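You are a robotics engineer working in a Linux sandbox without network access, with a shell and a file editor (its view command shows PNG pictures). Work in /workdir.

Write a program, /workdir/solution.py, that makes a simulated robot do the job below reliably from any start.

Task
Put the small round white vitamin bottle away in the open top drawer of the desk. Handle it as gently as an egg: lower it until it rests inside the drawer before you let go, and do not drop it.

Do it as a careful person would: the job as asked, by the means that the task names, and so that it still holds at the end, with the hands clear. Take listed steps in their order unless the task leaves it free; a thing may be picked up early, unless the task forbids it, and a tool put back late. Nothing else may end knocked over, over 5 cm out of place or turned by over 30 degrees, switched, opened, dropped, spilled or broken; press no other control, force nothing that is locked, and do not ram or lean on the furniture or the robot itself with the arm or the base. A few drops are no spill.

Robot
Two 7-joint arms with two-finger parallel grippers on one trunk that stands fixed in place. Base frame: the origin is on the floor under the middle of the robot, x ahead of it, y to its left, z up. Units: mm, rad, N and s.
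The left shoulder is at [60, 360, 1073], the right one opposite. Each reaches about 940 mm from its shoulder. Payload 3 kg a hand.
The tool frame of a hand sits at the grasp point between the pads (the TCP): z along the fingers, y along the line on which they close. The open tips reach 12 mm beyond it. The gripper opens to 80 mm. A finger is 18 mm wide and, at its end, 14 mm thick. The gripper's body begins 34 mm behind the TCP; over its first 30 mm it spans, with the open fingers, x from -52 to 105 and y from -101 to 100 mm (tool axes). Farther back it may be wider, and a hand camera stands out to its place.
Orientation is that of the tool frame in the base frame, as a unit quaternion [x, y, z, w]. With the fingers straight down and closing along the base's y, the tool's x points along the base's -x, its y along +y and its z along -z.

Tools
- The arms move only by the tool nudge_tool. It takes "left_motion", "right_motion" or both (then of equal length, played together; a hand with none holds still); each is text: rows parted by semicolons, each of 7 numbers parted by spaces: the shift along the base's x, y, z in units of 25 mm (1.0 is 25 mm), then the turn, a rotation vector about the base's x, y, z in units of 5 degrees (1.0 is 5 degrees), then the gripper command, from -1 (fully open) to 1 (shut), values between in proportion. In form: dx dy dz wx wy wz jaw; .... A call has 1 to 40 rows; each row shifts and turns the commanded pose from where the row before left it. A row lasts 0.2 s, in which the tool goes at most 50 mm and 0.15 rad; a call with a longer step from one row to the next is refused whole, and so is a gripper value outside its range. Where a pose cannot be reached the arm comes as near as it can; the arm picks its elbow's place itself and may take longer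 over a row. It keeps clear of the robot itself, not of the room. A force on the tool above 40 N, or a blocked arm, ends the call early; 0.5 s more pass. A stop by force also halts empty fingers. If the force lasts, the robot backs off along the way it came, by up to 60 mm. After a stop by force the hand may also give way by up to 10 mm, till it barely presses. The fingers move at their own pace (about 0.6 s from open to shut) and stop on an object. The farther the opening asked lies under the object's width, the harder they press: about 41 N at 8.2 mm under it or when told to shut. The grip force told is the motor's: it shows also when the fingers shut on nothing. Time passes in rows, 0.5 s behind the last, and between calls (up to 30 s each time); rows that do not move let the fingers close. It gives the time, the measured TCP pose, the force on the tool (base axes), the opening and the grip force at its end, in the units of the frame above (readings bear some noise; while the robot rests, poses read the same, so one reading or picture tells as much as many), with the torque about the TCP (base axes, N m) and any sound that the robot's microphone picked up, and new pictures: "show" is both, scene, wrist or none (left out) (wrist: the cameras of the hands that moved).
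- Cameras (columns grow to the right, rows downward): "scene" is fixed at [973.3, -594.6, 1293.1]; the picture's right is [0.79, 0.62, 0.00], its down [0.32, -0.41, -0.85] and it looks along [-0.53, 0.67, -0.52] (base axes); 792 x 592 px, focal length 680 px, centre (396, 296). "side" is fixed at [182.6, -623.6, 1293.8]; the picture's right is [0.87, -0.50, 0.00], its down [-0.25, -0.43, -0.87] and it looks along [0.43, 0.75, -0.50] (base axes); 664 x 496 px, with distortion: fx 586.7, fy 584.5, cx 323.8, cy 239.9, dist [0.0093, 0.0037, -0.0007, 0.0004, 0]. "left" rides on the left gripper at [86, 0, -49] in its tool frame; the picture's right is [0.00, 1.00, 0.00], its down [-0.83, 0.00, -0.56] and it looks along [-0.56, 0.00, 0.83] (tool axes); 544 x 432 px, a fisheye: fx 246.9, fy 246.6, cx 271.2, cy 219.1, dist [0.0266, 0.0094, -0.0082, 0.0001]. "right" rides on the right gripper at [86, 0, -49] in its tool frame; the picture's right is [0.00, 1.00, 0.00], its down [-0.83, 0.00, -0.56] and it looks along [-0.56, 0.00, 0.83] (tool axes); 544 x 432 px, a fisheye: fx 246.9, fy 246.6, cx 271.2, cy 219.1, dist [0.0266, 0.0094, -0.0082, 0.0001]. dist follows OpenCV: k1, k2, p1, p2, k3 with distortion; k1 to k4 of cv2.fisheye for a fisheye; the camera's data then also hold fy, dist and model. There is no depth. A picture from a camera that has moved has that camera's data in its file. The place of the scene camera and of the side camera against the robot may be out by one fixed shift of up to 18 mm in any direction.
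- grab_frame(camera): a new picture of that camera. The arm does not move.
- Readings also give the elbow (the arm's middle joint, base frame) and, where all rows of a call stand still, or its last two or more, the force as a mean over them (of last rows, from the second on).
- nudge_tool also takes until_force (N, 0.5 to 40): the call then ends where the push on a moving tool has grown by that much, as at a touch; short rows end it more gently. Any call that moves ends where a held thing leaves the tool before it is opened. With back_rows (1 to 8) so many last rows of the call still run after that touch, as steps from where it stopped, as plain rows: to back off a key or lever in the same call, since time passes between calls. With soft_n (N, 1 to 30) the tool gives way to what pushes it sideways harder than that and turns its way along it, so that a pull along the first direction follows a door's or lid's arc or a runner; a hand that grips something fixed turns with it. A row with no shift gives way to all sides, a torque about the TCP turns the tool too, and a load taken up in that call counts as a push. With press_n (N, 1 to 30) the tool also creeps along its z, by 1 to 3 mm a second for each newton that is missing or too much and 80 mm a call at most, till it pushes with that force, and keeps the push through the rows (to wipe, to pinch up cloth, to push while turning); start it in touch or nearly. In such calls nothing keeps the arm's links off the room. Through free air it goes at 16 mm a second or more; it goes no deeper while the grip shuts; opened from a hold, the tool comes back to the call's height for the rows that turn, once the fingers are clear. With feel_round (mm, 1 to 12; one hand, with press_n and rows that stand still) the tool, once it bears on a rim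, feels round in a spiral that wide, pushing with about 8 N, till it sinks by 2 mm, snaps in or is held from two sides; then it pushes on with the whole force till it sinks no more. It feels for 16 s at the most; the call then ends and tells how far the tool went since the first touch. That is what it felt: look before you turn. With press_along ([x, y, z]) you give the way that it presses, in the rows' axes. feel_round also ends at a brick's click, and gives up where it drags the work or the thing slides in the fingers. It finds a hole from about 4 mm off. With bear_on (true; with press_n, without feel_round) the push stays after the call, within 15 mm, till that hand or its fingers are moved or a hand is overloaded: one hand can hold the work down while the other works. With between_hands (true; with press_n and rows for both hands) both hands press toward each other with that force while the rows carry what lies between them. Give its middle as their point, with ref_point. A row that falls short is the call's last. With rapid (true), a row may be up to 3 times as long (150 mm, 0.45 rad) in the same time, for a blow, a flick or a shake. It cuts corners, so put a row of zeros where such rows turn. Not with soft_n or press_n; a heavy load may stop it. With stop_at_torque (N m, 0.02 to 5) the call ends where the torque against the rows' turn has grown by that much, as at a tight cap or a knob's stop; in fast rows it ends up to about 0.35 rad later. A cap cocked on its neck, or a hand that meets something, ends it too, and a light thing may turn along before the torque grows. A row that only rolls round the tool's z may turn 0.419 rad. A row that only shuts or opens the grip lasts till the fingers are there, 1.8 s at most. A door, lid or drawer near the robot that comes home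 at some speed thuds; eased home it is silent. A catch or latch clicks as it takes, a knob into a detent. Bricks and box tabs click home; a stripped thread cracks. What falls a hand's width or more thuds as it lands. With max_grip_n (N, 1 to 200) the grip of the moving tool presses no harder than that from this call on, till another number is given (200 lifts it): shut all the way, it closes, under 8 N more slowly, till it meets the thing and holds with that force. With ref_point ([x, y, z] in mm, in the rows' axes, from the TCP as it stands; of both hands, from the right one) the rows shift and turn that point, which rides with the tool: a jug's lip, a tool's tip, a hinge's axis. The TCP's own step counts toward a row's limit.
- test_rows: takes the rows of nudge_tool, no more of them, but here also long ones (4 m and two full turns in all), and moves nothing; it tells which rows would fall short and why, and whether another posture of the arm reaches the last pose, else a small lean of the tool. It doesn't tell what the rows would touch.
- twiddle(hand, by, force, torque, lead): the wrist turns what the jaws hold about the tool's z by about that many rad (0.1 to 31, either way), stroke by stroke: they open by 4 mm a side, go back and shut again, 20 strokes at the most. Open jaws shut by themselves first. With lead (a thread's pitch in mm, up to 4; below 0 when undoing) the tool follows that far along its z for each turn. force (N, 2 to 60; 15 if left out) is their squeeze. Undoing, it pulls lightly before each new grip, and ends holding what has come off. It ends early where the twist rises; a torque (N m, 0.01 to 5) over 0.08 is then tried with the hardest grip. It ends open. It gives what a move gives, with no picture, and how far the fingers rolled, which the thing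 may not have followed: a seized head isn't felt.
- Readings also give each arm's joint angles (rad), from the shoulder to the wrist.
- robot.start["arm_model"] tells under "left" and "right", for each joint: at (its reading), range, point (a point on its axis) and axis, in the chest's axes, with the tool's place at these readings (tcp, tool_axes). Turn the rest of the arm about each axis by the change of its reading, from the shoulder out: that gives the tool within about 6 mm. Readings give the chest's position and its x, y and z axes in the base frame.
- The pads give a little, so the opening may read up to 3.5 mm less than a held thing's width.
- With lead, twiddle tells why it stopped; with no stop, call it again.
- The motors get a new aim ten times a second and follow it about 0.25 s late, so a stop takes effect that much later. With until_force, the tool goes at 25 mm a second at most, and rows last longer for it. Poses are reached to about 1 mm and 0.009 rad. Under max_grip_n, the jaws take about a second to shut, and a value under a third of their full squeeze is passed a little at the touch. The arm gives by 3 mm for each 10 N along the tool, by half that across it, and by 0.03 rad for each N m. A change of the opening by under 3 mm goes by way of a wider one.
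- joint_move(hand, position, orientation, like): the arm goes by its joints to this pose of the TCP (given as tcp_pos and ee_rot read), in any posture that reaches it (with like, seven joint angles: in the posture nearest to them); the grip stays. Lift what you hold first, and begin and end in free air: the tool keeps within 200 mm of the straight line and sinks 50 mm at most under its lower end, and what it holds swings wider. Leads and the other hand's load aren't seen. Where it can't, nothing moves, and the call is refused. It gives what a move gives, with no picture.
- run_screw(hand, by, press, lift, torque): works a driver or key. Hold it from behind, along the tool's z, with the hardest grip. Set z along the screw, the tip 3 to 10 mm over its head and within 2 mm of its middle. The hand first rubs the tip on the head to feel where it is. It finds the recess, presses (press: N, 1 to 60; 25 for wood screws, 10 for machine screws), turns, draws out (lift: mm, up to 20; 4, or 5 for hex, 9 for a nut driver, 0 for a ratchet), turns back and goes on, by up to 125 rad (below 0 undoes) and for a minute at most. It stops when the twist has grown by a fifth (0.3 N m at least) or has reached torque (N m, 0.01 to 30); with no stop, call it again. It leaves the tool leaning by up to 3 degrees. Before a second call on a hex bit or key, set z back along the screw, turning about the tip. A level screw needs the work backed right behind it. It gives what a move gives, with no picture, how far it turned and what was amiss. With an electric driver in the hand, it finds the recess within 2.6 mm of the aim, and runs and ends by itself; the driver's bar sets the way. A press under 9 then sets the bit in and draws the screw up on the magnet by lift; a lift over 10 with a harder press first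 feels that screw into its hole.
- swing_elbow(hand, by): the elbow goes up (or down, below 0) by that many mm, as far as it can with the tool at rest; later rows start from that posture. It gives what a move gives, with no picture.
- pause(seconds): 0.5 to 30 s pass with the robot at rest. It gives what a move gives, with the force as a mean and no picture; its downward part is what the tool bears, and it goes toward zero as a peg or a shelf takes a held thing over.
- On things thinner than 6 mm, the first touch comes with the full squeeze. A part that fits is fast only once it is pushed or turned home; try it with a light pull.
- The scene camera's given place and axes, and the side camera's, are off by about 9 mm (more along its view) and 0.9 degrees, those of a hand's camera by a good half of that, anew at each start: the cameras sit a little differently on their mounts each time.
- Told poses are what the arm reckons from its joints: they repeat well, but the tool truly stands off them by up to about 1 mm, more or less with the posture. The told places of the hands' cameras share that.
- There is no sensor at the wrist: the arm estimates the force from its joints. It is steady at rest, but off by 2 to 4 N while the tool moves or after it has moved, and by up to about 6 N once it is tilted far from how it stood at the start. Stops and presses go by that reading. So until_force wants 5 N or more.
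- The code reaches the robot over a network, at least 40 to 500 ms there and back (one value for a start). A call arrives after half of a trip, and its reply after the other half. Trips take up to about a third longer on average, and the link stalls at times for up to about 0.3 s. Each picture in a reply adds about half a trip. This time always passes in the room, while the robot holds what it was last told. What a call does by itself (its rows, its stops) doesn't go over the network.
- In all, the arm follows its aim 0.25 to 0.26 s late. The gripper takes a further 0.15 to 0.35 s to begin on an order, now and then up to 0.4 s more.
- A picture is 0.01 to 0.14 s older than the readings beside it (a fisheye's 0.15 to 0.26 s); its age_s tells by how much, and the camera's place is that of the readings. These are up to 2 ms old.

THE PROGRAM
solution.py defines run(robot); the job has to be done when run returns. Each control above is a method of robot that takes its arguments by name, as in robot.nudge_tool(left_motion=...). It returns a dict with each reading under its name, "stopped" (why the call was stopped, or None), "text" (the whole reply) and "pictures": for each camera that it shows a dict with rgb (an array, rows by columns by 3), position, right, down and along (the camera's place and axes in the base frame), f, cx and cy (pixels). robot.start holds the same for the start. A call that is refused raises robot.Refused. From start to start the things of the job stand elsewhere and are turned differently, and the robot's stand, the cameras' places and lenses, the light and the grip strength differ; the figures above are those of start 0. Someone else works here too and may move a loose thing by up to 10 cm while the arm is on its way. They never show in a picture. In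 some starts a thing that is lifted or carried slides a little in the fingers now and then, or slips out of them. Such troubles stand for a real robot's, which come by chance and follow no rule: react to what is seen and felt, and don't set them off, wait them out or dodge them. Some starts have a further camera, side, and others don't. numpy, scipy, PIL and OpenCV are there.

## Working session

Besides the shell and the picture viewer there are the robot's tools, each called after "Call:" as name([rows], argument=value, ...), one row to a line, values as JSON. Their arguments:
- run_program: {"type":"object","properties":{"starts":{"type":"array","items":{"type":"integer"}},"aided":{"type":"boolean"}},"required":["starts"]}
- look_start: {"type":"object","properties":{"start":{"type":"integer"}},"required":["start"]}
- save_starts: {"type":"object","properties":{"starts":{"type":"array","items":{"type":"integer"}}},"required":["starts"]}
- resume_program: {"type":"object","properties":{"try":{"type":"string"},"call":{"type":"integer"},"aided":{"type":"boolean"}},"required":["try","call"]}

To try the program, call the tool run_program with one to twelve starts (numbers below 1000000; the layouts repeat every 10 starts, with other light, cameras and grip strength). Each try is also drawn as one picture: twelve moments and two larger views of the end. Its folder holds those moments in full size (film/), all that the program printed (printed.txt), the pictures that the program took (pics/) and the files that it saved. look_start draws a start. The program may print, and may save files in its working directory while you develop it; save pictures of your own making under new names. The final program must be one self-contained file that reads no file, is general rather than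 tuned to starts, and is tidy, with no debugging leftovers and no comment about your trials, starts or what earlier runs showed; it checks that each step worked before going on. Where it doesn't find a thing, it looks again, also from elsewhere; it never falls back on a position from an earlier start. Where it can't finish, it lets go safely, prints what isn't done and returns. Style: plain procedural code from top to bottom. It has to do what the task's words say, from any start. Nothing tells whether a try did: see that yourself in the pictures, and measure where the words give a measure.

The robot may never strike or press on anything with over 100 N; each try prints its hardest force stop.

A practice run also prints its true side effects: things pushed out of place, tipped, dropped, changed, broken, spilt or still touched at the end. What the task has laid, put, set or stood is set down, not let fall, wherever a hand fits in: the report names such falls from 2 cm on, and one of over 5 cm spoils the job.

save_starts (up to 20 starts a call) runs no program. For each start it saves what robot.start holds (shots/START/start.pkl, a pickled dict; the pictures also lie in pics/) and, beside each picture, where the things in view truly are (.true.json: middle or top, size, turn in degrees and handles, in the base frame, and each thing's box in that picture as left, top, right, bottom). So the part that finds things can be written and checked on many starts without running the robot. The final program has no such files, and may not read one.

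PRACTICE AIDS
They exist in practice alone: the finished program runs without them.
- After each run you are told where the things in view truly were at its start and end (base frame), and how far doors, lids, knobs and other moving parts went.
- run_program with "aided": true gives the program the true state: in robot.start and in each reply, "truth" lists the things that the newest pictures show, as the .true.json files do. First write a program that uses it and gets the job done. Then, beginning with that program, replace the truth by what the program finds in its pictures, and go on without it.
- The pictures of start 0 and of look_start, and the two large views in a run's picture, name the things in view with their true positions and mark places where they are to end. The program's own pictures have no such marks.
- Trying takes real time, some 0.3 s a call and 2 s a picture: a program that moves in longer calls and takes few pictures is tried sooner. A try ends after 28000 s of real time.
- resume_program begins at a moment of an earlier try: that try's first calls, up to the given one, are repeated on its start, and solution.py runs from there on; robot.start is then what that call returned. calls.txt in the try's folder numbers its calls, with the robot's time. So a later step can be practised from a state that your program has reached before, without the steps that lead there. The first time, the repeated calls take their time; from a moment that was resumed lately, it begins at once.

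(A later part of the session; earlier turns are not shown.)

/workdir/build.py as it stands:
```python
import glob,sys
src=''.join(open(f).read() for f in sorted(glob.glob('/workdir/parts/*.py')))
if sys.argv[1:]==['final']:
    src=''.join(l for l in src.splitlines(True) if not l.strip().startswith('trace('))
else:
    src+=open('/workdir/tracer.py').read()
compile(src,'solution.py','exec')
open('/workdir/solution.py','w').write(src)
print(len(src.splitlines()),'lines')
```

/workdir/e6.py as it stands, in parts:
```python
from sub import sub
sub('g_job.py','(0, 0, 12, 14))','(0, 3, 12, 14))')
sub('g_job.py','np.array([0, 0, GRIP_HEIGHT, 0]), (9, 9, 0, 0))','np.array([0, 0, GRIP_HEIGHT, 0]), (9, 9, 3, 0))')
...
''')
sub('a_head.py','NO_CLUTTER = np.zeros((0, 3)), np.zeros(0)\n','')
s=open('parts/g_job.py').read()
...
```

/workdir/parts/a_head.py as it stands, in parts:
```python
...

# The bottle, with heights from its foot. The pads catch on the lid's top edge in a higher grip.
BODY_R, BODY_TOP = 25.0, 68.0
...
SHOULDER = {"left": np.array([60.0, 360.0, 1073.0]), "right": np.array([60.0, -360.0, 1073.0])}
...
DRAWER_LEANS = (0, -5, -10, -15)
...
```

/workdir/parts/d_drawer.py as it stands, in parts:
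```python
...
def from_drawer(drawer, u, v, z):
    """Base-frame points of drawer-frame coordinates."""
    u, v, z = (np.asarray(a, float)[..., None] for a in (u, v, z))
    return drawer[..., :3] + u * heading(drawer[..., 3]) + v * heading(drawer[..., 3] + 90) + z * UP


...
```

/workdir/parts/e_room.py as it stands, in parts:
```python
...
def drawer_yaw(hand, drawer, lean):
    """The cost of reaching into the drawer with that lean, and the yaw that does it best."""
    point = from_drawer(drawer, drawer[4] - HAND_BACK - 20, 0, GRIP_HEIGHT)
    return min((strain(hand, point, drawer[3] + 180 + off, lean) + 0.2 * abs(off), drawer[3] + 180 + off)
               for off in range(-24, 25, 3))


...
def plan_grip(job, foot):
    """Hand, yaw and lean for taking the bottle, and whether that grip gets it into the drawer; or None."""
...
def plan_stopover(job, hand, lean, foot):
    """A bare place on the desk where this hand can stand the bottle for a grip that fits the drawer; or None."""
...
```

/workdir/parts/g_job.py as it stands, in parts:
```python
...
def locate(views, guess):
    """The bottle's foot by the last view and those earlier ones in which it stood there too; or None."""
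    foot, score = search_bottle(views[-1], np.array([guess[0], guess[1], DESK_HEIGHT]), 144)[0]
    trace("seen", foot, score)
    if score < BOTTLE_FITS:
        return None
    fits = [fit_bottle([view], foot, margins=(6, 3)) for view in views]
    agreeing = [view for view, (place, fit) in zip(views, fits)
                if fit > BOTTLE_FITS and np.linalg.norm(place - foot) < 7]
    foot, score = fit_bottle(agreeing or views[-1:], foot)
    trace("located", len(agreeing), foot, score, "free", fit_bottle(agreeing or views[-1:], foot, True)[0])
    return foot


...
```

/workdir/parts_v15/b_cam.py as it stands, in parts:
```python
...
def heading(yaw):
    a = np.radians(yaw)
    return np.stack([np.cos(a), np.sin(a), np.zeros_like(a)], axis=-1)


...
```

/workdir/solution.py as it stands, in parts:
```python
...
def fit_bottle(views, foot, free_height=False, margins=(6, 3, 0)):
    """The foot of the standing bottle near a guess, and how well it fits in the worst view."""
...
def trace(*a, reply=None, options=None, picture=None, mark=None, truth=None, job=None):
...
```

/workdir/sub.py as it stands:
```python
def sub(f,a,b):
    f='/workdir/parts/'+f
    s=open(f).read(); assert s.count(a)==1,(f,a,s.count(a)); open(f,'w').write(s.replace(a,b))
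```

```bash
cd /workdir && cat ds.py | head -40; cat > t26.py <<'E'
from dev import *
from collections import Counter
def stand(yaw,ru,rv):
    return np.array([*(-ru*heading(yaw)-rv*heading(yaw+90))[:2],567,yaw,220])
rng=np.random.default_rng(0)
for yaw,us,vs in ((45,(-204,-254,-304,-354,-404),(486,536,586,636)),(0,(-304,-354,-404,-454),(136,186,236,286,336)),(-45,(-354,-454,-554),(-186,-286,-86))):
  for ru in us:
    o=[]
    for rv in vs:
        D=stand(yaw,ru,rv); C=Counter()
        job={'drawer':D,'clutter':(np.zeros((0,3)),np.zeros(0)),'hand':None,'failed_yaws':[]}
        entry=min(drawer_yaw(h,D,l)[0] for h in SHOULDER for l in DRAWER_LEANS)
        for k in range(8):
            f=from_drawer(D,rng.uniform(265,490),rng.uniform(150,450),173)
            if min(np.linalg.norm((f-SHOULDER[h])[:2]) for h in SHOULDER)>860: continue
            p=plan_grip(job,f)
            if p is None: C['reach']+=1
            elif p[3]: C['d']+=1
            else: C['s' if plan_stopover(job,p[0],p[2],f) is not None else 'NOSTOP']+=1
        o.append('%d: e%.0f dm%d %s'%(rv,entry,min(np.linalg.norm((from_drawer(D,166,0,0)-SHOULDER[h])[:2]) for h in SHOULDER),dict(C)))
    print(yaw,ru,' | '.join(o),flush=True)
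E
time timeout 560 python t26.py
```

```text
from dev import *
import re
def looks(run):
    d='/workdir/runs/'+run; s=int(run.split('start')[1])
    L=open(d+'/trace.txt').read().splitlines()
    mounts={}
    for l in L:
        if l.startswith('mount'): mounts[l.split()[1]]=np.array([float(x) for x in re.findall(r'-?[\d.]+',l[:l.index(']')])])
    N=[l for l in L if l.startswith('    ')]
    calls=[l.split()[3] for l in open(d+'/calls.txt') if len(l.split())>3]
    pics=sorted(f[:-4] for f in glob.glob(d+'/pics/*.png') if '/000_' not in f)
    out=[];n=0;k=0;gripped=False
    for c in calls:
        if c in ('nudge_tool','joint_move'): n+=1
        elif c=='grab_frame' and k<len(pics):
            l=N[n-1]; p=load(pics[k]); h=pics[k].split('_')[-1]; k+=1
            if h not in mounts: continue
            x=[float(v) for v in re.findall(r'-?[\d.]+',l.split('stopped')[0])]
            v=make_view(p); v['eye'],v['axes']=mounted(v,mounts[h])
            r=v['told'][1][0]
            gripped|=x[7]<45
            out.append(dict(run=run,s=s,name=pics[k-1][-9:],view=v,hand=h,tcp=np.array(x[1:4]),w=x[7],yaw=np.degrees(np.arctan2(-r[0],r[1])),fresh=not gripped))
    return out
45 -204 486: e0 dm612 {'d': 8} | 536: e2 dm629 {'d': 8} | 586: e3 dm649 {'d': 7, 's': 1} | 636: e4 dm673 {'d': 6, 's': 2}
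45 -254 486: e0 dm659 {'d': 8} | 536: e2 dm675 {'d': 8} | 586: e3 dm695 {'d': 3, 's': 5} | 636: e4 dm717 {'s': 6, 'd': 2}
45 -304 486: e0 dm707 {'d': 8} | 536: e2 dm722 {'d': 8} | 586: e2 dm740 {'s': 8} | 636: e3 dm761 {'s': 6, 'd': 2}
45 -354 486: e0 dm732 {'d': 8} | 536: e1 dm770 {'d': 8} | 586: e2 dm787 {'s': 8} | 636: e3 dm806 {'s': 8}
45 -404 486: e0 dm749 {'d': 8} | 536: e1 dm796 {'d': 8} | 586: e2 dm833 {'NOSTOP': 8} | 636: e6 dm852 {'NOSTOP': 8}
0 -304 136: e0 dm467 {'d': 8} | 186: e0 dm445 {'d': 8} | 236: e0 dm428 {'d': 8} | 286: e0 dm416 {'d': 8} | 336: e0 dm410 {'d': 8}
0 -354 136: e0 dm511 {'d': 8} | 186: e0 dm491 {'d': 8} | 236: e0 dm476 {'d': 8} | 286: e0 dm465 {'d': 7, 's': 1} | 336: e0 dm460 {'d': 8}
0 -404 136: e0 dm557 {'d': 8} | 186: e0 dm538 {'d': 7} | 236: e0 dm524 {'d': 8} | 286: e0 dm515 {'s': 2, 'd': 4} | 336: e0 dm510 {'d': 6, 's': 2}
0 -454 136: e0 dm603 {'d': 7} | 186: e0 dm586 {'d': 4, 's': 1} | 236: e0 dm573 {'d': 2, 's': 2} | 286: e0 dm564 {'d': 5} | 336: e0 dm560 {'s': 3, 'd': 3}
-45 -354 -186: e0 dm456 {'d': 5, 's': 1} | -286: e0 dm545 {'d': 2, 's': 1} | -86: e0 dm372 {'d': 7, 's': 1}
-45 -454 -186: e0 dm512 {'d': 2, 's': 1} | -286: e0 dm593 {} | -86: e0 dm439 {'d': 5, 's': 2}
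-45 -554 -186: e0 dm580 {} | -286: e0 dm653 {} | -86: e0 dm517 {'s': 1, 'd': 4}
real	0m25.500s
user	0m25.636s
sys	0m0.060s
```

```bash
cd /workdir && python - <<'E'
from sub import sub
sub('g_job.py','''    foot, score = fit_bottle(agreeing or views[-1:], foot)
    trace("located", len(agreeing), foot, score, "free", fit_bottle(agreeing or views[-1:], foot, True)[0])
    return foot
''','''    return fit_bottle(agreeing or views[-1:], foot)[0]
''')
sub('a_head.py','# The bottle, with heights from its foot. The pads catch on the lid\'s top edge in a higher grip.','# The bottle, with heights from its foot. The grip is low on the lid, so that the pads lie flat on it.')
E
python build.py final && python - <<'E'
import ast,re
src=open('/workdir/solution.py').read(); t=ast.parse(src)
loads={n.id for n in ast.walk(t) if isinstance(n,ast.Name) and isinstance(n.ctx,ast.Load)}
for n in t.body:
    if isinstance(n,ast.Assign):
        for x in ast.walk(n):
            if isinstance(x,ast.Name) and isinstance(x.ctx,ast.Store) and x.id not in loads: print('unused const',x.id)
    if isinstance(n,(ast.Import,ast.ImportFrom)):
        for a in n.names:
            if a.name not in loads and (a.asname or '') not in loads: print('unused import',a.name)
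    if isinstance(n,ast.FunctionDef):
        if n.name not in loads and n.name!='run': print('unused fn',n.name)
        L={x.id for x in ast.walk(n) if isinstance(x,ast.Name) and isinstance(x.ctx,ast.Load)}
        S={x.id for x in ast.walk(n) if isinstance(x,ast.Name) and isinstance(x.ctx,ast.Store)}|{a.arg for a in n.args.args}
        if S-L-{'_'}: print(n.name,'unused',S-L-{'_'})
print('max line',max(map(len,src.splitlines())), re.findall(r'.*(?:trace|truth|open\(|imwrite|FAULT|pickle).*',src))
E
grep -n "#" solution.py
```

```text
857 lines
max line 117 []
18:# The bottle, with heights from its foot. The grip is low on the lid, so that the pads lie flat on it.
23:# The furniture. The drawer's frame has its origin in the middle of the front panel's inner face,
24:# at the height of the drawer's floor; u runs into the desk and v to the left.
34:# The robot.
41:# How the work is done.
50:# ---------------------------------------------------------------- cameras
167:# ---------------------------------------------------------------- the bottle
256:# ---------------------------------------------------------------- the drawer
257:# A drawer is five numbers: its origin, its yaw, and how far the desk's edge lies behind the origin.
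335:# ---------------------------------------------------------------- free room
372:# ---------------------------------------------------------------- planning
373:# A hand's attitude is a yaw, the heading from its camera to its fingers, and a lean: above zero,
374:# the wrist leans toward the camera's side. The bottle is set down with the lean it was taken with.
459:# ---------------------------------------------------------------- moving
460:# "job" holds the robot, its last reply, and for each hand its jaws, attitude, views and camera mount.
558:# ---------------------------------------------------------------- finding things
635:# ---------------------------------------------------------------- handling the bottle
788:# ---------------------------------------------------------------- the job
```

Call:
run_program(starts=[201110,312221,423332,534443,645554,756665,867776,978887,189998,290009,370451,481568])

```text
start 201110: the program ran to its end; ended at 97 s after 38 calls; force stops 0; side effects: none; picture: runs/027_start201110/film.png
truly, at the start (base frame, mm): vitamin bottle middle [620.0, 141.0, 788.0], turned -164.0 degrees; top desk drawer top [711.0, -117.0, 567.0], turned -45.0 degrees; lid middle [620.0, 141.0, 830.0], turned -164.0 degrees; spare keycap middle [649.0, 403.0, 745.0], turned -10.0 degrees; drinking straw middle [594.0, 508.0, 844.0], turned -47.0 degrees; ballpoint pen middle [599.0, 410.0, 746.0], turned 14.0 degrees; plastic cup middle [611.0, 503.0, 820.0], turned -45.0 degrees; low c synth key middle [920.0, 324.0, 777.0], slid to -0.0 (shut 0.0, open 6.0); low d synth key middle [933.0, 307.0, 777.0], slid to -0.0 (shut 0.0, open 6.0); felt marker middle [584.0, 435.0, 746.0], turned -66.0 degrees; low e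 synth key middle [951.0, 297.0, 777.0], slid to -0.0 (shut 0.0, open 6.0); marker cap middle [633.0, 457.0, 747.0], turned -66.0 degrees; low f synth key middle [965.0, 285.0, 777.0], slid to -0.0 (shut 0.0, open 6.0); low c sharp synth key middle [947.0, 338.0, 781.0], slid to -0.0 (shut 0.0, open 6.0); laptop cable plug middle [856.0, 546.0, 918.0], turned -28.0 degrees
truly, at the end (base frame, mm): vitamin bottle middle [653.0, -168.0, 615.0], turned 54.0 degrees; top desk drawer top [711.0, -117.0, 567.0], turned -45.0 degrees; lid middle [653.0, -169.0, 657.0], turned 54.0 degrees; drinking straw middle [594.0, 508.0, 844.0], turned -47.0 degrees; top desk drawer middle [691.0, -137.0, 609.0], slid to 280.0 (shut 0.0, open 290.0); plastic cup middle [611.0, 503.0, 820.0], turned -45.0 degrees; earbud case lid middle [508.0, 499.0, 751.0], turned to -0.0 degrees (shut 0.0, open 105.0); empty earbud case middle [508.0, 499.0, 744.0], turned -15.0 degrees; short pen middle [539.0, 476.0, 743.0], turned 73.0 degrees; eraser middle [687.0, -150.0, 573.0], turned -46.0 degrees; usb stick middle [630.0, -198.0, 571.0], turned -50.0 degrees; felt marker middle [584.0, 435.0, 746.0], turned -66.0 degrees; highlighter middle [736.0, -92.0, 576.0], turned -42.0 degrees; memory stick middle [557.0, 550.0, 745.0], turned 155.0 degrees; ballpoint pen middle [599.0, 410.0, 746.0], turned 14.0 degrees; taped cardboard box middle [419.0, 733.0, 817.0], turned -45.0 degrees
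truly, parts that move: low c synth key slides from 0 (shut) to 6 (open) mm: -0 at the start, -0 to -0 on the way, -0 at the end; low d synth key slides from 0 (shut) to 6 (open) mm: -0 at the start, -0 to -0 on the way, -0 at the end; low e synth key slides from 0 (shut) to 6 (open) mm: -0 at the start, -0 to -0 on the way, -0 at the end; low f synth key slides from 0 (shut) to 6 (open) mm: -0 at the start, -0 to -0 on the way, -0 at the end; low c sharp synth key slides from 0 (shut) to 6 (open) mm: -0 at the start, -0 to -0 on the way, -0 at the end; earbud case lid turns from 0 (shut) to 105 (open) degrees: -0 at the start, -0 to -0 on the way, -0 at the end; top desk drawer slides from 0 (shut) to 290 (open) mm: 280 at the start, 280 to 280 on the way, 280 at the end; low g synth key slides from 0 (shut) to 6 (open) mm: -0 at the start, -0 to -0 on the way, -0 at the end
The bottle stands in the drawer.

start 312221: the program ran to its end; ended at 118 s after 58 calls; force stops 0; side effects: none; picture: runs/027_start312221/film.png
truly, at the start (base frame, mm): vitamin bottle middle [861.0, 85.0, 788.0], turned -58.0 degrees; top desk drawer top [570.0, -186.0, 567.0], turned -90.0 degrees; lid middle [861.0, 85.0, 830.0], turned -58.0 degrees; drinking straw middle [929.0, 339.0, 844.0], turned -92.0 degrees; ballpoint pen middle [864.0, 266.0, 746.0], turned -31.0 degrees; plastic cup middle [938.0, 323.0, 820.0], turned -90.0 degrees; felt marker middle [870.0, 294.0, 746.0], turned -111.0 degrees; spare keycap middle [894.0, 226.0, 745.0], turned -55.0 degrees; short pen middle [868.0, 355.0, 743.0], turned 28.0 degrees; earbud case lid middle [862.0, 393.0, 751.0], turned to -0.0 degrees (shut 0.0, open 105.0); marker cap middle [921.0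, 275.0, 747.0], turned -111.0 degrees; empty earbud case middle [862.0, 393.0, 744.0], turned -60.0 degrees
truly, at the end (base frame, mm): vitamin bottle middle [491.0, -187.0, 615.0], turned 141.0 degrees; top desk drawer top [570.0, -186.0, 567.0], turned -90.0 degrees; lid middle [491.0, -187.0, 657.0], turned 141.0 degrees; top desk drawer middle [541.0, -186.0, 609.0], slid to 280.0 (shut 0.0, open 290.0); eraser middle [530.0, -192.0, 573.0], turned -91.0 degrees; usb stick middle [455.0, -186.0, 571.0], turned -95.0 degrees; highlighter middle [605.0, -186.0, 576.0], turned -87.0 degrees; usb stick middle [680.0, -192.0, 571.0], turned -83.0 degrees
truly, parts that move: earbud case lid turns from 0 (shut) to 105 (open) degrees: -0 at the start, -0 to -0 on the way, -0 at the end; top desk drawer slides from 0 (shut) to 290 (open) mm: 280 at the start, 280 to 280 on the way, 280 at the end; low c synth key slides from 0 (shut) to 6 (open) mm: -0 at the start, -0 to -0 on the way, -0 at the end; low d synth key slides from 0 (shut) to 6 (open) mm: -0 at the start, -0 to -0 on the way, -0 at the end; low c sharp synth key slides from 0 (shut) to 6 (open) mm: -0 at the start, -0 to -0 on the way, -0 at the end; low e synth key slides from 0 (shut) to 6 (open) mm: -0 at the start, -0 to -0 on the way, -0 at the end; low d sharp synth key slides from 0 (shut) to 6 (open) mm: -0 at the start, -0 to -0 on the way, -0 at the end; low f synth key slides from 0 (shut) to 6 (open) mm: -0 at the start, -0 to -0 on the way, -0 at the end
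The bottle stands in the drawer.

start 423332: the program ran to its end; ended at 80 s after 37 calls; force stops 0; side effects: none; picture: runs/027_start423332/film.png
truly, at the start (base frame, mm): vitamin bottle middle [660.0, 171.0, 788.0], turned 55.0 degrees; top desk drawer top [711.0, -117.0, 567.0], turned -45.0 degrees; lid middle [660.0, 171.0, 830.0], turned 55.0 degrees; drinking straw middle [594.0, 508.0, 844.0], turned -47.0 degrees; spare keycap middle [649.0, 403.0, 745.0], turned -10.0 degrees; ballpoint pen middle [600.0, 410.0, 746.0], turned 14.0 degrees; plastic cup middle [612.0, 503.0, 820.0], turned -45.0 degrees; felt marker middle [584.0, 434.0, 746.0], turned -66.0 degrees; marker cap middle [633.0, 456.0, 747.0], turned -66.0 degrees; low c synth key middle [920.0, 324.0, 777.0], slid to -0.0 (shut 0.0, open 6.0); low d synth key middle [933.0, 307.0, 777.0], slid to -0.0 (shut 0.0, open 6.0)
truly, at the end (base frame, mm): vitamin bottle middle [662.0, -179.0, 615.0], turned 33.0 degrees; top desk drawer top [711.0, -117.0, 567.0], turned -45.0 degrees; lid middle [662.0, -179.0, 657.0], turned 33.0 degrees; drinking straw middle [594.0, 508.0, 844.0], turned -47.0 degrees; top desk drawer middle [691.0, -138.0, 609.0], slid to 280.0 (shut 0.0, open 290.0); plastic cup middle [612.0, 503.0, 820.0], turned -45.0 degrees; earbud case lid middle [508.0, 499.0, 751.0], turned to -0.0 degrees (shut 0.0, open 105.0); empty earbud case middle [508.0, 499.0, 744.0], turned -15.0 degrees; short pen middle [540.0, 476.0, 743.0], turned 73.0 degrees; eraser middle [687.0, -150.0, 573.0], turned -46.0 degrees; usb stick middle [630.0, -199.0, 571.0], turned -50.0 degrees; felt marker middle [584.0, 434.0, 746.0], turned -66.0 degrees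; highlighter middle [736.0, -93.0, 576.0], turned -42.0 degrees; memory stick middle [557.0, 549.0, 745.0], turned 155.0 degrees; ballpoint pen middle [600.0, 410.0, 746.0], turned 14.0 degrees; taped cardboard box middle [419.0, 733.0, 817.0], turned -45.0 degrees
truly, parts that move: low c synth key slides from 0 (shut) to 6 (open) mm: -0 at the start, -0 to -0 on the way, -0 at the end; low d synth key slides from 0 (shut) to 6 (open) mm: -0 at the start, -0 to -0 on the way, -0 at the end; earbud case lid turns from 0 (shut) to 105 (open) degrees: -0 at the start, -0 to -0 on the way, -0 at the end; top desk drawer slides from 0 (shut) to 290 (open) mm: 280 at the start, 280 to 280 on the way, 280 at the end; low e synth key slides from 0 (shut) to 6 (open) mm: -0 at the start, -0 to -0 on the way, -0 at the end; low f synth key slides from 0 (shut) to 6 (open) mm: -0 at the start, -0 to -0 on the way, -0 at the end; low c sharp synth key slides from 0 (shut) to 6 (open) mm: -0 at the start, -0 to -0 on the way, -0 at the end; low g synth key slides from 0 (shut) to 6 (open) mm: -0 at the start, -0 to -0 on the way, -0 at the end
The bottle stands in the drawer.

start 534443: the program ran to its end; ended at 92 s after 37 calls; force stops 0; side effects: none; picture: runs/027_start534443/film.png
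truly, at the start (base frame, mm): vitamin bottle middle [825.0, 52.0, 788.0], turned 6.0 degrees; top desk drawer top [520.0, -236.0, 567.0], turned -90.0 degrees
truly, at the end (base frame, mm): vitamin bottle middle [440.0, -244.0, 615.0], turned 29.0 degrees; top desk drawer top [520.0, -236.0, 567.0], turned -90.0 degrees; lid middle [440.0, -244.0, 657.0], turned 29.0 degrees; top desk drawer middle [491.0, -236.0, 609.0], slid to 280.0 (shut 0.0, open 290.0); eraser middle [480.0, -242.0, 573.0], turned -91.0 degrees; usb stick middle [405.0, -236.0, 571.0], turned -95.0 degrees; highlighter middle [555.0, -236.0, 576.0], turned -87.0 degrees; usb stick middle [630.0, -242.0, 571.0], turned -83.0 degrees
truly, parts that move: top desk drawer slides from 0 (shut) to 290 (open) mm: 280 at the start, 280 to 280 on the way, 280 at the end; low c synth key slides from 0 (shut) to 6 (open) mm: -0 at the start, -0 to -0 on the way, -0 at the end; low d synth key slides from 0 (shut) to 6 (open) mm: -0 at the start, -0 to -0 on the way, -0 at the end; laptop control key slides from 0 (shut) to 1 (open) mm: -0 at the start, -0 to -0 on the way, -0 at the end; laptop function key slides from 0 (shut) to 1 (open) mm: -0 at the start, -0 to -0 on the way, -0 at the end; earbud case lid turns from 0 (shut) to 105 (open) degrees: -0 at the start, -0 to -0 on the way, -0 at the end; low c sharp synth key slides from 0 (shut) to 6 (open) mm: -0 at the start, -0 to -0 on the way, -0 at the end; low e synth key slides from 0 (shut) to 6 (open) mm: -0 at the start, -0 to -0 on the way, -0 at the end
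The bottle stands in the drawer.

start 645554: the program ran to its end; ended at 80 s after 37 calls; force stops 0; side effects: none; picture: runs/027_start645554/film.png
truly, at the start (base frame, mm): vitamin bottle middle [554.0, 317.0, 788.0], turned 155.0 degrees; top desk drawer top [711.0, -46.0, 567.0], turned -45.0 degrees; lid middle [554.0, 317.0, 830.0], turned 155.0 degrees; drinking straw middle [594.0, 578.0, 844.0], turned -47.0 degrees; plastic cup middle [611.0, 574.0, 820.0], turned -45.0 degrees; ballpoint pen middle [599.0, 481.0, 746.0], turned 14.0 degrees; felt marker middle [584.0, 505.0, 746.0], turned -66.0 degrees; spare keycap middle [649.0, 474.0, 745.0], turned -10.0 degrees; short pen middle [539.0, 547.0, 743.0], turned 73.0 degrees; marker cap middle [633.0, 527.0, 747.0], turned -66.0 degrees; earbud case lid middle [508.0, 569.0, 751.0], turned to -0.0 degrees (shut 0.0, open 105.0); empty earbud case middle [508.0, 569.0, 744.0], turned -15.0 degrees; memory stick middle [557.0, 620.0, 745.0], turned 155.0 degrees
truly, at the end (base frame, mm): vitamin bottle middle [662.0, -109.0, 615.0], turned 25.0 degrees; top desk drawer top [711.0, -46.0, 567.0], turned -45.0 degrees; lid middle [662.0, -109.0, 657.0], turned 25.0 degrees; top desk drawer middle [691.0, -67.0, 609.0], slid to 280.0 (shut 0.0, open 290.0); eraser middle [687.0, -79.0, 573.0], turned -46.0 degrees; usb stick middle [630.0, -128.0, 571.0], turned -50.0 degrees; highlighter middle [736.0, -22.0, 576.0], turned -42.0 degrees; usb stick middle [793.0, 27.0, 571.0], turned -38.0 degrees
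truly, parts that move: earbud case lid turns from 0 (shut) to 105 (open) degrees: -0 at the start, -0 to -0 on the way, -0 at the end; top desk drawer slides from 0 (shut) to 290 (open) mm: 280 at the start, 280 to 280 on the way, 280 at the end; low c synth key slides from 0 (shut) to 6 (open) mm: -0 at the start, -0 to -0 on the way, -0 at the end; low d synth key slides from 0 (shut) to 6 (open) mm: -0 at the start, -0 to -0 on the way, -0 at the end; low a synth key slides from 0 (shut) to 6 (open) mm: -0 at the start, -0 to -0 on the way, -0 at the end; low g synth key slides from 0 (shut) to 6 (open) mm: -0 at the start, -0 to -0 on the way, -0 at the end; middle d synth key slides from 0 (shut) to 6 (open) mm: -0 at the start, -0 to -0 on the way, -0 at the end; low b synth key slides from 0 (shut) to 6 (open) mm: -0 at the start, -0 to -0 on the way, -0 at the end
The bottle stands in the drawer.

start 756665: the program ran to its end; ended at 93 s after 38 calls; force stops 0; side effects: none; picture: runs/027_start756665/film.png
truly, at the start (base frame, mm): vitamin bottle middle [646.0, 95.0, 788.0], turned -14.0 degrees; top desk drawer top [711.0, -117.0, 567.0], turned -45.0 degrees; lid middle [646.0, 95.0, 830.0], turned -14.0 degrees; drinking straw middle [594.0, 508.0, 844.0], turned -47.0 degrees; ballpoint pen middle [599.0, 410.0, 746.0], turned 14.0 degrees; plastic cup middle [611.0, 503.0, 820.0], turned -45.0 degrees; spare keycap middle [649.0, 403.0, 745.0], turned -10.0 degrees; felt marker middle [584.0, 435.0, 746.0], turned -66.0 degrees; marker cap middle [633.0, 457.0, 747.0], turned -66.0 degrees; short pen middle [539.0, 476.0, 743.0], turned 73.0 degrees; earbud case lid middle [508.0, 499.0, 751.0], turned to -0.0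 degrees (shut 0.0, open 105.0); empty earbud case middle [508.0, 499.0, 744.0], turned -15.0 degrees; memory stick middle [557.0, 550.0, 745.0], turned 155.0 degrees
truly, at the end (base frame, mm): vitamin bottle middle [662.0, -177.0, 615.0], turned -152.0 degrees; top desk drawer top [711.0, -117.0, 567.0], turned -45.0 degrees; lid middle [662.0, -177.0, 657.0], turned -152.0 degrees; drinking straw middle [594.0, 508.0, 844.0], turned -47.0 degrees; top desk drawer middle [691.0, -137.0, 609.0], slid to 280.0 (shut 0.0, open 290.0); plastic cup middle [611.0, 503.0, 820.0], turned -45.0 degrees; earbud case lid middle [508.0, 499.0, 751.0], turned to -0.0 degrees (shut 0.0, open 105.0); empty earbud case middle [508.0, 499.0, 744.0], turned -15.0 degrees; short pen middle [539.0, 476.0, 743.0], turned 73.0 degrees; eraser middle [687.0, -150.0, 573.0], turned -46.0 degrees; usb stick middle [630.0, -198.0, 571.0], turned -50.0 degrees; felt marker middle [584.0, 435.0, 746.0], turned -66.0 degrees; highlighter middle [736.0, -92.0, 576.0], turned -42.0 degrees; memory stick middle [557.0, 550.0, 745.0], turned 155.0 degrees; ballpoint pen middle [599.0, 410.0, 746.0], turned 14.0 degrees; taped cardboard box middle [419.0, 733.0, 817.0], turned -45.0 degrees
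truly, parts that move: earbud case lid turns from 0 (shut) to 105 (open) degrees: -0 at the start, -0 to -0 on the way, -0 at the end; top desk drawer slides from 0 (shut) to 290 (open) mm: 280 at the start, 280 to 280 on the way, 280 at the end; low d synth key slides from 0 (shut) to 6 (open) mm: -0 at the start, -0 to -0 on the way, -0 at the end; low c synth key slides from 0 (shut) to 6 (open) mm: -0 at the start, -0 to -0 on the way, -0 at the end; low e synth key slides from 0 (shut) to 6 (open) mm: -0 at the start, -0 to -0 on the way, -0 at the end; low g synth key slides from 0 (shut) to 6 (open) mm: -0 at the start, -0 to -0 on the way, -0 at the end; low a synth key slides from 0 (shut) to 6 (open) mm: -0 at the start, -0 to -0 on the way, -0 at the end; middle d synth key slides from 0 (shut) to 6 (open) mm: -0 at the start, -0 to -0 on the way, -0 at the end
The bottle stands in the drawer.

start 867776: the program ran to its end; ended at 83 s after 37 calls; force stops 0; side effects: none; picture: runs/027_start867776/film.png
truly, at the start (base frame, mm): vitamin bottle middle [706.0, 155.0, 788.0], turned -84.0 degrees; top desk drawer top [747.0, -82.0, 567.0], turned -45.0 degrees; lid middle [706.0, 155.0, 830.0], turned -84.0 degrees; ballpoint pen middle [635.0, 446.0, 746.0], turned 14.0 degrees; spare keycap middle [684.0, 438.0, 745.0], turned -10.0 degrees; felt marker middle [619.0, 470.0, 746.0], turned -66.0 degrees; drinking straw middle [630.0, 543.0, 844.0], turned -47.0 degrees; plastic cup middle [647.0, 538.0, 820.0], turned -45.0 degrees; marker cap middle [669.0, 492.0, 747.0], turned -66.0 degrees; short pen middle [575.0, 511.0, 743.0], turned 73.0 degrees; earbud case lid middle [544.0, 534.0, 751.0], turned to -0.0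 degrees (shut 0.0, open 105.0); empty earbud case middle [544.0, 534.0, 744.0], turned -15.0 degrees
truly, at the end (base frame, mm): vitamin bottle middle [692.0, -139.0, 615.0], turned -79.0 degrees; top desk drawer top [747.0, -82.0, 567.0], turned -45.0 degrees; lid middle [692.0, -139.0, 657.0], turned -79.0 degrees; top desk drawer middle [726.0, -102.0, 609.0], slid to 280.0 (shut 0.0, open 290.0); drinking straw middle [630.0, 543.0, 844.0], turned -47.0 degrees; plastic cup middle [647.0, 538.0, 820.0], turned -45.0 degrees; earbud case lid middle [544.0, 534.0, 751.0], turned to -0.0 degrees (shut 0.0, open 105.0); eraser middle [723.0, -114.0, 573.0], turned -46.0 degrees; usb stick middle [665.0, -163.0, 571.0], turned -50.0 degrees; empty earbud case middle [544.0, 534.0, 744.0], turned -15.0 degrees; highlighter middle [771.0, -57.0, 576.0], turned -42.0 degrees; short pen middle [575.0, 511.0, 743.0], turned 73.0 degrees; felt marker middle [619.0, 470.0, 746.0], turned -66.0 degrees; ballpoint pen middle [635.0, 446.0, 746.0], turned 14.0 degrees; memory stick middle [592.0, 585.0, 745.0], turned 155.0 degrees; taped cardboard box middle [454.0, 769.0, 817.0], turned -45.0 degrees
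truly, parts that move: earbud case lid turns from 0 (shut) to 105 (open) degrees: -0 at the start, -0 to -0 on the way, -0 at the end; top desk drawer slides from 0 (shut) to 290 (open) mm: 280 at the start, 280 to 280 on the way, 280 at the end; low d synth key slides from 0 (shut) to 6 (open) mm: -0 at the start, -0 to -0 on the way, -0 at the end; low c synth key slides from 0 (shut) to 6 (open) mm: -0 at the start, -0 to -0 on the way, -0 at the end; low e synth key slides from 0 (shut) to 6 (open) mm: -0 at the start, -0 to -0 on the way, -0 at the end; low f synth key slides from 0 (shut) to 6 (open) mm: -0 at the start, -0 to -0 on the way, -0 at the end; low g synth key slides from 0 (shut) to 6 (open) mm: -0 at the start, -0 to -0 on the way, -0 at the end; low a synth key slides from 0 (shut) to 6 (open) mm: -0 at the start, -0 to -0 on the way, -0 at the end
The bottle stands in the drawer.

start 978887: the program ran to its end; ended at 101 s after 51 calls; force stops 0; side effects: none; picture: runs/027_start978887/film.png
truly, at the start (base frame, mm): vitamin bottle middle [541.0, 275.0, 788.0], turned -112.0 degrees; top desk drawer top [676.0, -82.0, 567.0], turned -45.0 degrees; lid middle [541.0, 275.0, 830.0], turned -112.0 degrees; drinking straw middle [559.0, 543.0, 844.0], turned -47.0 degrees; plastic cup middle [576.0, 538.0, 820.0], turned -45.0 degrees; ballpoint pen middle [564.0, 446.0, 746.0], turned 14.0 degrees; spare keycap middle [614.0, 438.0, 745.0], turned -10.0 degrees; felt marker middle [548.0, 470.0, 746.0], turned -66.0 degrees; marker cap middle [598.0, 492.0, 747.0], turned -66.0 degrees; short pen middle [504.0, 511.0, 743.0], turned 73.0 degrees; earbud case lid middle [473.0, 534.0, 751.0], turned to -0.0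 degrees (shut 0.0, open 105.0); empty earbud case middle [473.0, 534.0, 744.0], turned -15.0 degrees; memory stick middle [521.0, 585.0, 745.0], turned 155.0 degrees; laptop cable plug middle [820.0, 581.0, 918.0], turned -28.0 degrees; laptop control key middle [861.0, 567.0, 932.0], slid to -0.0 (shut 0.0, open 1.0); laptop function key middle [879.0, 557.0, 932.0], slid to -0.0 (shut 0.0, open 1.0)
truly, at the end (base frame, mm): vitamin bottle middle [625.0, -143.0, 615.0], turned 122.0 degrees; top desk drawer top [676.0, -82.0, 567.0], turned -45.0 degrees; lid middle [625.0, -143.0, 657.0], turned 122.0 degrees; top desk drawer middle [656.0, -102.0, 609.0], slid to 280.0 (shut 0.0, open 290.0); eraser middle [652.0, -114.0, 573.0], turned -46.0 degrees; usb stick middle [595.0, -163.0, 571.0], turned -50.0 degrees; highlighter middle [701.0, -57.0, 576.0], turned -42.0 degrees; usb stick middle [758.0, -8.0, 571.0], turned -38.0 degrees
truly, parts that move: earbud case lid turns from 0 (shut) to 105 (open) degrees: -0 at the start, -0 to -0 on the way, -0 at the end; laptop control key slides from 0 (shut) to 1 (open) mm: -0 at the start, -0 to -0 on the way, -0 at the end; laptop function key slides from 0 (shut) to 1 (open) mm: -0 at the start, -0 to -0 on the way, -0 at the end; top desk drawer slides from 0 (shut) to 290 (open) mm: 280 at the start, 280 to 280 on the way, 280 at the end; low c synth key slides from 0 (shut) to 6 (open) mm: -0 at the start, -0 to -0 on the way, -0 at the end; low d synth key slides from 0 (shut) to 6 (open) mm: -0 at the start, -0 to -0 on the way, -0 at the end; low a synth key slides from 0 (shut) to 6 (open) mm: -0 at the start, -0 to -0 on the way, -0 at the end; low g synth key slides from 0 (shut) to 6 (open) mm: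 -0 at the start, -0 to -0 on the way, -0 at the end
The bottle stands in the drawer.

start 189998: the program ran to its end; ended at 140 s after 69 calls; force stops 0; side effects: none; picture: runs/027_start189998/film.png
truly, at the start (base frame, mm): vitamin bottle middle [571.0, 342.0, 788.0], turned 105.0 degrees; top desk drawer top [782.0, -46.0, 567.0], turned -45.0 degrees; lid middle [571.0, 342.0, 830.0], turned 105.0 degrees; drinking straw middle [665.0, 579.0, 844.0], turned -47.0 degrees; ballpoint pen middle [670.0, 481.0, 746.0], turned 14.0 degrees; felt marker middle [654.0, 505.0, 746.0], turned -66.0 degrees; plastic cup middle [682.0, 574.0, 820.0], turned -45.0 degrees; spare keycap middle [720.0, 474.0, 745.0], turned -10.0 degrees; short pen middle [610.0, 547.0, 743.0], turned 73.0 degrees; earbud case lid middle [579.0, 569.0, 751.0], turned to -0.0 degrees (shut 0.0, open 105.0)
truly, at the end (base frame, mm): vitamin bottle middle [733.0, -108.0, 615.0], turned 85.0 degrees; top desk drawer top [782.0, -46.0, 567.0], turned -45.0 degrees; lid middle [733.0, -108.0, 657.0], turned 85.0 degrees; top desk drawer middle [762.0, -67.0, 609.0], slid to 280.0 (shut 0.0, open 290.0); eraser middle [758.0, -79.0, 573.0], turned -46.0 degrees; usb stick middle [701.0, -128.0, 571.0], turned -50.0 degrees; drinking straw middle [665.0, 579.0, 844.0], turned -47.0 degrees; highlighter middle [807.0, -22.0, 576.0], turned -42.0 degrees; earbud case lid middle [579.0, 569.0, 751.0], turned to -0.0 degrees (shut 0.0, open 105.0); empty earbud case middle [579.0, 569.0, 744.0], turned -15.0 degrees; plastic cup middle [682.0, 574.0, 820.0], turned -45.0 degrees; short pen middle [610.0, 547.0, 743.0], turned 73.0 degrees; felt marker middle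 [654.0, 505.0, 746.0], turned -66.0 degrees; ballpoint pen middle [670.0, 481.0, 746.0], turned 14.0 degrees
truly, parts that move: earbud case lid turns from 0 (shut) to 105 (open) degrees: -0 at the start, -0 to -0 on the way, -0 at the end; top desk drawer slides from 0 (shut) to 290 (open) mm: 280 at the start, 280 to 280 on the way, 280 at the end; low c synth key slides from 0 (shut) to 6 (open) mm: -0 at the start, -0 to -0 on the way, -0 at the end; low d synth key slides from 0 (shut) to 6 (open) mm: -0 at the start, -0 to -0 on the way, -0 at the end; low e synth key slides from 0 (shut) to 6 (open) mm: -0 at the start, -0 to -0 on the way, -0 at the end; low a synth key slides from 0 (shut) to 6 (open) mm: -0 at the start, -0 to -0 on the way, -0 at the end; low g synth key slides from 0 (shut) to 6 (open) mm: -0 at the start, -0 to -0 on the way, -0 at the end; middle d synth key slides from 0 (shut) to 6 (open) mm: -0 at the start, -0 to -0 on the way, -0 at the end
The bottle stands in the drawer.

start 290009: the program ran to its end; ended at 83 s after 37 calls; force stops 0; side effects: none; picture: runs/027_start290009/film.png
truly, at the start (base frame, mm): vitamin bottle middle [849.0, 334.0, 788.0], turned 53.0 degrees; top desk drawer top [747.0, -11.0, 567.0], turned -45.0 degrees; drinking straw middle [630.0, 614.0, 844.0], turned -47.0 degrees; plastic cup middle [647.0, 609.0, 820.0], turned -45.0 degrees; ballpoint pen middle [635.0, 516.0, 746.0], turned 14.0 degrees; felt marker middle [619.0, 540.0, 746.0], turned -66.0 degrees; spare keycap middle [685.0, 509.0, 745.0], turned -10.0 degrees; lid middle [849.0, 334.0, 830.0], turned 53.0 degrees; short pen middle [575.0, 582.0, 743.0], turned 73.0 degrees; earbud case lid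 middle [544.0, 605.0, 751.0], turned to -0.0 degrees (shut 0.0, open 105.0); empty earbud case middle [544.0, 605.0, 744.0], turned -15.0 degrees
truly, at the end (base frame, mm): vitamin bottle middle [697.0, -74.0, 615.0], turned 50.0 degrees; top desk drawer top [747.0, -11.0, 567.0], turned -45.0 degrees; lid middle [697.0, -74.0, 657.0], turned 50.0 degrees; top desk drawer middle [726.0, -32.0, 609.0], slid to 280.0 (shut 0.0, open 290.0); eraser middle [723.0, -44.0, 573.0], turned -46.0 degrees; usb stick middle [665.0, -93.0, 571.0], turned -50.0 degrees; highlighter middle [771.0, 13.0, 576.0], turned -42.0 degrees; usb stick middle [829.0, 62.0, 571.0], turned -38.0 degrees
truly, parts that move: earbud case lid turns from 0 (shut) to 105 (open) degrees: -0 at the start, -0 to -0 on the way, -0 at the end; top desk drawer slides from 0 (shut) to 290 (open) mm: 280 at the start, 280 to 280 on the way, 280 at the end; low c synth key slides from 0 (shut) to 6 (open) mm: -0 at the start, -0 to -0 on the way, -0 at the end; low d synth key slides from 0 (shut) to 6 (open) mm: -0 at the start, -0 to -0 on the way, -0 at the end; low e synth key slides from 0 (shut) to 6 (open) mm: -0 at the start, -0 to -0 on the way, -0 at the end; low c sharp synth key slides from 0 (shut) to 6 (open) mm: -0 at the start, -0 to -0 on the way, -0 at the end; low f synth key slides from 0 (shut) to 6 (open) mm: -0 at the start, -0 to -0 on the way, -0 at the end; low d sharp synth key slides from 0 (shut) to 6 (open) mm: -0 at the start, -0 to -0 on the way, -0 at the end
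The bottle stands in the drawer.

start 370451: the program ran to its end; ended at 127 s after 58 calls; force stops 0; side effects: none; picture: runs/027_start370451/film.png
truly, at the start (base frame, mm): vitamin bottle middle [861.0, 85.0, 788.0], turned -58.0 degrees; top desk drawer top [570.0, -186.0, 567.0], turned -90.0 degrees; lid middle [861.0, 85.0, 830.0], turned -58.0 degrees; ballpoint pen middle [864.0, 266.0, 746.0], turned -31.0 degrees; drinking straw middle [929.0, 339.0, 844.0], turned -92.0 degrees; spare keycap middle [894.0, 226.0, 745.0], turned -55.0 degrees; felt marker middle [870.0, 294.0, 746.0], turned -111.0 degrees; plastic cup middle [938.0, 323.0, 820.0], turned -90.0 degrees; marker cap middle [921.0, 275.0, 747.0], turned -111.0 degrees; short pen middle [868.0, 355.0, 743.0], turned 28.0 degrees; earbud case lid middle [862.0, 393.0, 751.0], turned to -0.0 degrees (shut 0.0, open 105.0); empty earbud case middle [862.0, 393.0, 744.0], turned -60.0 degrees
truly, at the end (base frame, mm): vitamin bottle middle [490.0, -189.0, 615.0], turned 140.0 degrees; top desk drawer top [570.0, -186.0, 567.0], turned -90.0 degrees; lid middle [490.0, -189.0, 657.0], turned 140.0 degrees; top desk drawer middle [541.0, -186.0, 609.0], slid to 280.0 (shut 0.0, open 290.0); eraser middle [530.0, -192.0, 573.0], turned -91.0 degrees; usb stick middle [455.0, -186.0, 571.0], turned -95.0 degrees; highlighter middle [605.0, -186.0, 576.0], turned -87.0 degrees; usb stick middle [680.0, -192.0, 571.0], turned -83.0 degrees
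truly, parts that move: earbud case lid turns from 0 (shut) to 105 (open) degrees: -0 at the start, -0 to -0 on the way, -0 at the end; top desk drawer slides from 0 (shut) to 290 (open) mm: 280 at the start, 280 to 280 on the way, 280 at the end; low c synth key slides from 0 (shut) to 6 (open) mm: -0 at the start, -0 to -0 on the way, -0 at the end; low d synth key slides from 0 (shut) to 6 (open) mm: -0 at the start, -0 to -0 on the way, -0 at the end; laptop control key slides from 0 (shut) to 1 (open) mm: -0 at the start, -0 to -0 on the way, -0 at the end; low c sharp synth key slides from 0 (shut) to 6 (open) mm: -0 at the start, -0 to -0 on the way, -0 at the end; low e synth key slides from 0 (shut) to 6 (open) mm: -0 at the start, -0 to -0 on the way, -0 at the end; low d sharp synth key slides from 0 (shut) to 6 (open) mm: -0 at the start, -0 to -0 on the way, -0 at the end
The bottle stands in the drawer.

start 481568: the program ran to its end; ended at 23 s after 14 calls; force stops 0; side effects: none; picture: runs/027_start481568/film.png
truly, at the start (base frame, mm): vitamin bottle middle [571.0, 342.0, 788.0], turned 105.0 degrees; top desk drawer top [782.0, -46.0, 567.0], turned -45.0 degrees; lid middle [571.0, 342.0, 830.0], turned 105.0 degrees; drinking straw middle [665.0, 579.0, 844.0], turned -47.0 degrees; felt marker middle [654.0, 505.0, 746.0], turned -66.0 degrees; ballpoint pen middle [670.0, 481.0, 746.0], turned 14.0 degrees; earbud case lid middle [579.0, 569.0, 751.0], turned to -0.0 degrees (shut 0.0, open 105.0); short pen middle [610.0, 547.0, 743.0], turned 73.0 degrees; empty earbud case middle [579.0, 569.0, 744.0], turned -15.0 degrees; plastic cup middle [682.0, 574.0, 820.0], turned -45.0 degrees; spare keycap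 middle [720.0, 474.0, 745.0], turned -10.0 degrees; marker cap middle [704.0, 527.0, 747.0], turned -66.0 degrees; memory stick middle [627.0, 620.0, 745.0], turned 155.0 degrees
truly, at the end (base frame, mm): vitamin bottle middle [571.0, 342.0, 788.0], turned 105.0 degrees; top desk drawer top [782.0, -46.0, 567.0], turned -45.0 degrees; lid middle [571.0, 342.0, 830.0], turned 105.0 degrees; felt marker middle [654.0, 505.0, 746.0], turned -66.0 degrees; drinking straw middle [665.0, 579.0, 844.0], turned -47.0 degrees; ballpoint pen middle [670.0, 481.0, 746.0], turned 14.0 degrees; earbud case lid middle [579.0, 569.0, 751.0], turned to -0.0 degrees (shut 0.0, open 105.0); short pen middle [610.0, 547.0, 743.0], turned 73.0 degrees; plastic cup middle [682.0, 574.0, 820.0], turned -45.0 degrees; empty earbud case middle [579.0, 569.0, 744.0], turned -15.0 degrees; spare keycap middle [720.0, 474.0, 745.0], turned -10.0 degrees; marker cap middle [704.0, 527.0, 747.0], turned -66.0 degrees; memory stick middle [627.0, 620.0, 745.0], turned 155.0 degrees; drawstring lens pouch middle [636.0, 736.0, 814.0], turned -45.0 degrees; mobile phone middle [765.0, 649.0, 744.0], turned -42.0 degrees
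truly, parts that move: earbud case lid turns from 0 (shut) to 105 (open) degrees: -0 at the start, -0 to -0 on the way, -0 at the end; top desk drawer slides from 0 (shut) to 290 (open) mm: 280 at the start, 280 to 280 on the way, 280 at the end
Not done: there is no free place on the desk from which the bottle gets into the drawer.
```

```bash
cd /workdir && cp solution.py final_v27.py && cut -c1-150 runs/027_start978887/calls.txt | sed -n 14,52p; python build.py
```

```text
14 20.4 s grab_frame
15 24.2 s joint_move
16 25.4 s nudge_tool
17 29.0 s joint_move
18 30.2 s nudge_tool
19 30.2 s grab_frame
20 33.7 s joint_move
21 34.9 s nudge_tool
22 35.0 s grab_frame
23 37.6 s joint_move
24 38.9 s nudge_tool
25 39.0 s grab_frame
26 41.8 s joint_move
27 43.0 s nudge_tool
28 43.1 s grab_frame
29 46.5 s joint_move
30 47.6 s nudge_tool
31 52.2 s nudge_tool
32 52.2 s grab_frame
33 55.2 s nudge_tool
34 55.2 s grab_frame
35 58.4 s nudge_tool
36 60.4 s nudge_tool
37 60.5 s grab_frame
38 62.7 s nudge_tool
39 69.0 s nudge_tool
40 73.0 s nudge_tool
41 76.6 s nudge_tool
42 76.6 s grab_frame
43 78.8 s nudge_tool
44 84.8 s nudge_tool
45 91.2 s nudge_tool
46 92.6 s nudge_tool
47 92.7 s grab_frame
48 95.7 s nudge_tool
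49 98.1 s nudge_tool
50 98.1 s grab_frame
51 100.6 s nudge_tool
901 lines
```

Call:
run_program(starts=[481568,978887])

```text
start 481568: the program ran to its end; ended at 23 s after 14 calls; force stops 0; side effects: none; picture: runs/028_start481568/film.png
truly, at the start (base frame, mm): vitamin bottle middle [571.0, 342.0, 788.0], turned 105.0 degrees; top desk drawer top [782.0, -46.0, 567.0], turned -45.0 degrees; lid middle [571.0, 342.0, 830.0], turned 105.0 degrees; drinking straw middle [665.0, 579.0, 844.0], turned -47.0 degrees; felt marker middle [654.0, 505.0, 746.0], turned -66.0 degrees; ballpoint pen middle [670.0, 481.0, 746.0], turned 14.0 degrees; earbud case lid middle [579.0, 569.0, 751.0], turned to -0.0 degrees (shut 0.0, open 105.0); short pen middle [610.0, 547.0, 743.0], turned 73.0 degrees; empty earbud case middle [579.0, 569.0, 744.0], turned -15.0 degrees; plastic cup middle [682.0, 574.0, 820.0], turned -45.0 degrees; spare keycap middle [720.0, 474.0, 745.0], turned -10.0 degrees; marker cap middle [704.0, 527.0, 747.0], turned -66.0 degrees; memory stick middle [627.0, 620.0, 745.0], turned 155.0 degrees
truly, at the end (base frame, mm): vitamin bottle middle [571.0, 342.0, 788.0], turned 105.0 degrees; top desk drawer top [782.0, -46.0, 567.0], turned -45.0 degrees; lid middle [571.0, 342.0, 830.0], turned 105.0 degrees; felt marker middle [654.0, 505.0, 746.0], turned -66.0 degrees; drinking straw middle [665.0, 579.0, 844.0], turned -47.0 degrees; ballpoint pen middle [670.0, 481.0, 746.0], turned 14.0 degrees; earbud case lid middle [579.0, 569.0, 751.0], turned to -0.0 degrees (shut 0.0, open 105.0); short pen middle [610.0, 547.0, 743.0], turned 73.0 degrees; plastic cup middle [682.0, 574.0, 820.0], turned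 -45.0 degrees; empty earbud case middle [579.0, 569.0, 744.0], turned -15.0 degrees; spare keycap middle [720.0, 474.0, 745.0], turned -10.0 degrees; marker cap middle [704.0, 527.0, 747.0], turned -66.0 degrees; memory stick middle [627.0, 620.0, 745.0], turned 155.0 degrees; drawstring lens pouch middle [636.0, 736.0, 814.0], turned -45.0 degrees; mobile phone middle [765.0, 649.0, 744.0], turned -42.0 degrees
truly, parts that move: earbud case lid turns from 0 (shut) to 105 (open) degrees: -0 at the start, -0 to -0 on the way, -0 at the end; top desk drawer slides from 0 (shut) to 290 (open) mm: 280 at the start, 280 to 280 on the way, 280 at the end
Not done: there is no free place on the desk from which the bottle gets into the drawer.

start 978887: the program ran to its end; ended at 97 s after 51 calls; force stops 0; side effects: none; picture: runs/028_start978887/film.png
truly, at the start (base frame, mm): vitamin bottle middle [541.0, 275.0, 788.0], turned -112.0 degrees; top desk drawer top [676.0, -82.0, 567.0], turned -45.0 degrees; lid middle [541.0, 275.0, 830.0], turned -112.0 degrees; drinking straw middle [559.0, 543.0, 844.0], turned -47.0 degrees; plastic cup middle [576.0, 538.0, 820.0], turned -45.0 degrees; ballpoint pen middle [564.0, 446.0, 746.0], turned 14.0 degrees; spare keycap middle [614.0, 438.0, 745.0], turned -10.0 degrees; felt marker middle [548.0, 470.0, 746.0], turned -66.0 degrees; marker cap middle [598.0, 492.0, 747.0], turned -66.0 degrees; short pen middle [504.0, 511.0, 743.0], turned 73.0 degrees; earbud case lid middle [473.0, 534.0, 751.0], turned to -0.0 degrees (shut 0.0, open 105.0); empty earbud case middle [473.0, 534.0, 744.0], turned -15.0 degrees; memory stick middle [521.0, 585.0, 745.0], turned 155.0 degrees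; laptop cable plug middle [820.0, 581.0, 918.0], turned -28.0 degrees; laptop control key middle [861.0, 567.0, 932.0], slid to -0.0 (shut 0.0, open 1.0); laptop function key middle [879.0, 557.0, 932.0], slid to -0.0 (shut 0.0, open 1.0)
truly, at the end (base frame, mm): vitamin bottle middle [619.0, -135.0, 615.0], turned 122.0 degrees; top desk drawer top [676.0, -82.0, 567.0], turned -45.0 degrees; lid middle [619.0, -135.0, 657.0], turned 122.0 degrees; top desk drawer middle [656.0, -102.0, 609.0], slid to 280.0 (shut 0.0, open 290.0); eraser middle [652.0, -114.0, 573.0], turned -46.0 degrees; usb stick middle [595.0, -163.0, 571.0], turned -50.0 degrees; highlighter middle [701.0, -57.0, 576.0], turned -42.0 degrees; usb stick middle [758.0, -8.0, 571.0], turned -38.0 degrees
truly, parts that move: earbud case lid turns from 0 (shut) to 105 (open) degrees: -0 at the start, -0 to -0 on the way, -0 at the end; laptop control key slides from 0 (shut) to 1 (open) mm: -0 at the start, -0 to -0 on the way, -0 at the end; laptop function key slides from 0 (shut) to 1 (open) mm: -0 at the start, -0 to -0 on the way, -0 at the end; top desk drawer slides from 0 (shut) to 290 (open) mm: 280 at the start, 280 to 280 on the way, 280 at the end; low c synth key slides from 0 (shut) to 6 (open) mm: -0 at the start, -0 to -0 on the way, -0 at the end; low d synth key slides from 0 (shut) to 6 (open) mm: -0 at the start, -0 to -0 on the way, -0 at the end; low a synth key slides from 0 (shut) to 6 (open) mm: -0 at the start, -0 to -0 on the way, -0 at the end; low g synth key slides from 0 (shut) to 6 (open) mm: -0 at the start, -0 to -0 on the way, -0 at the end
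The bottle stands in the drawer.
```

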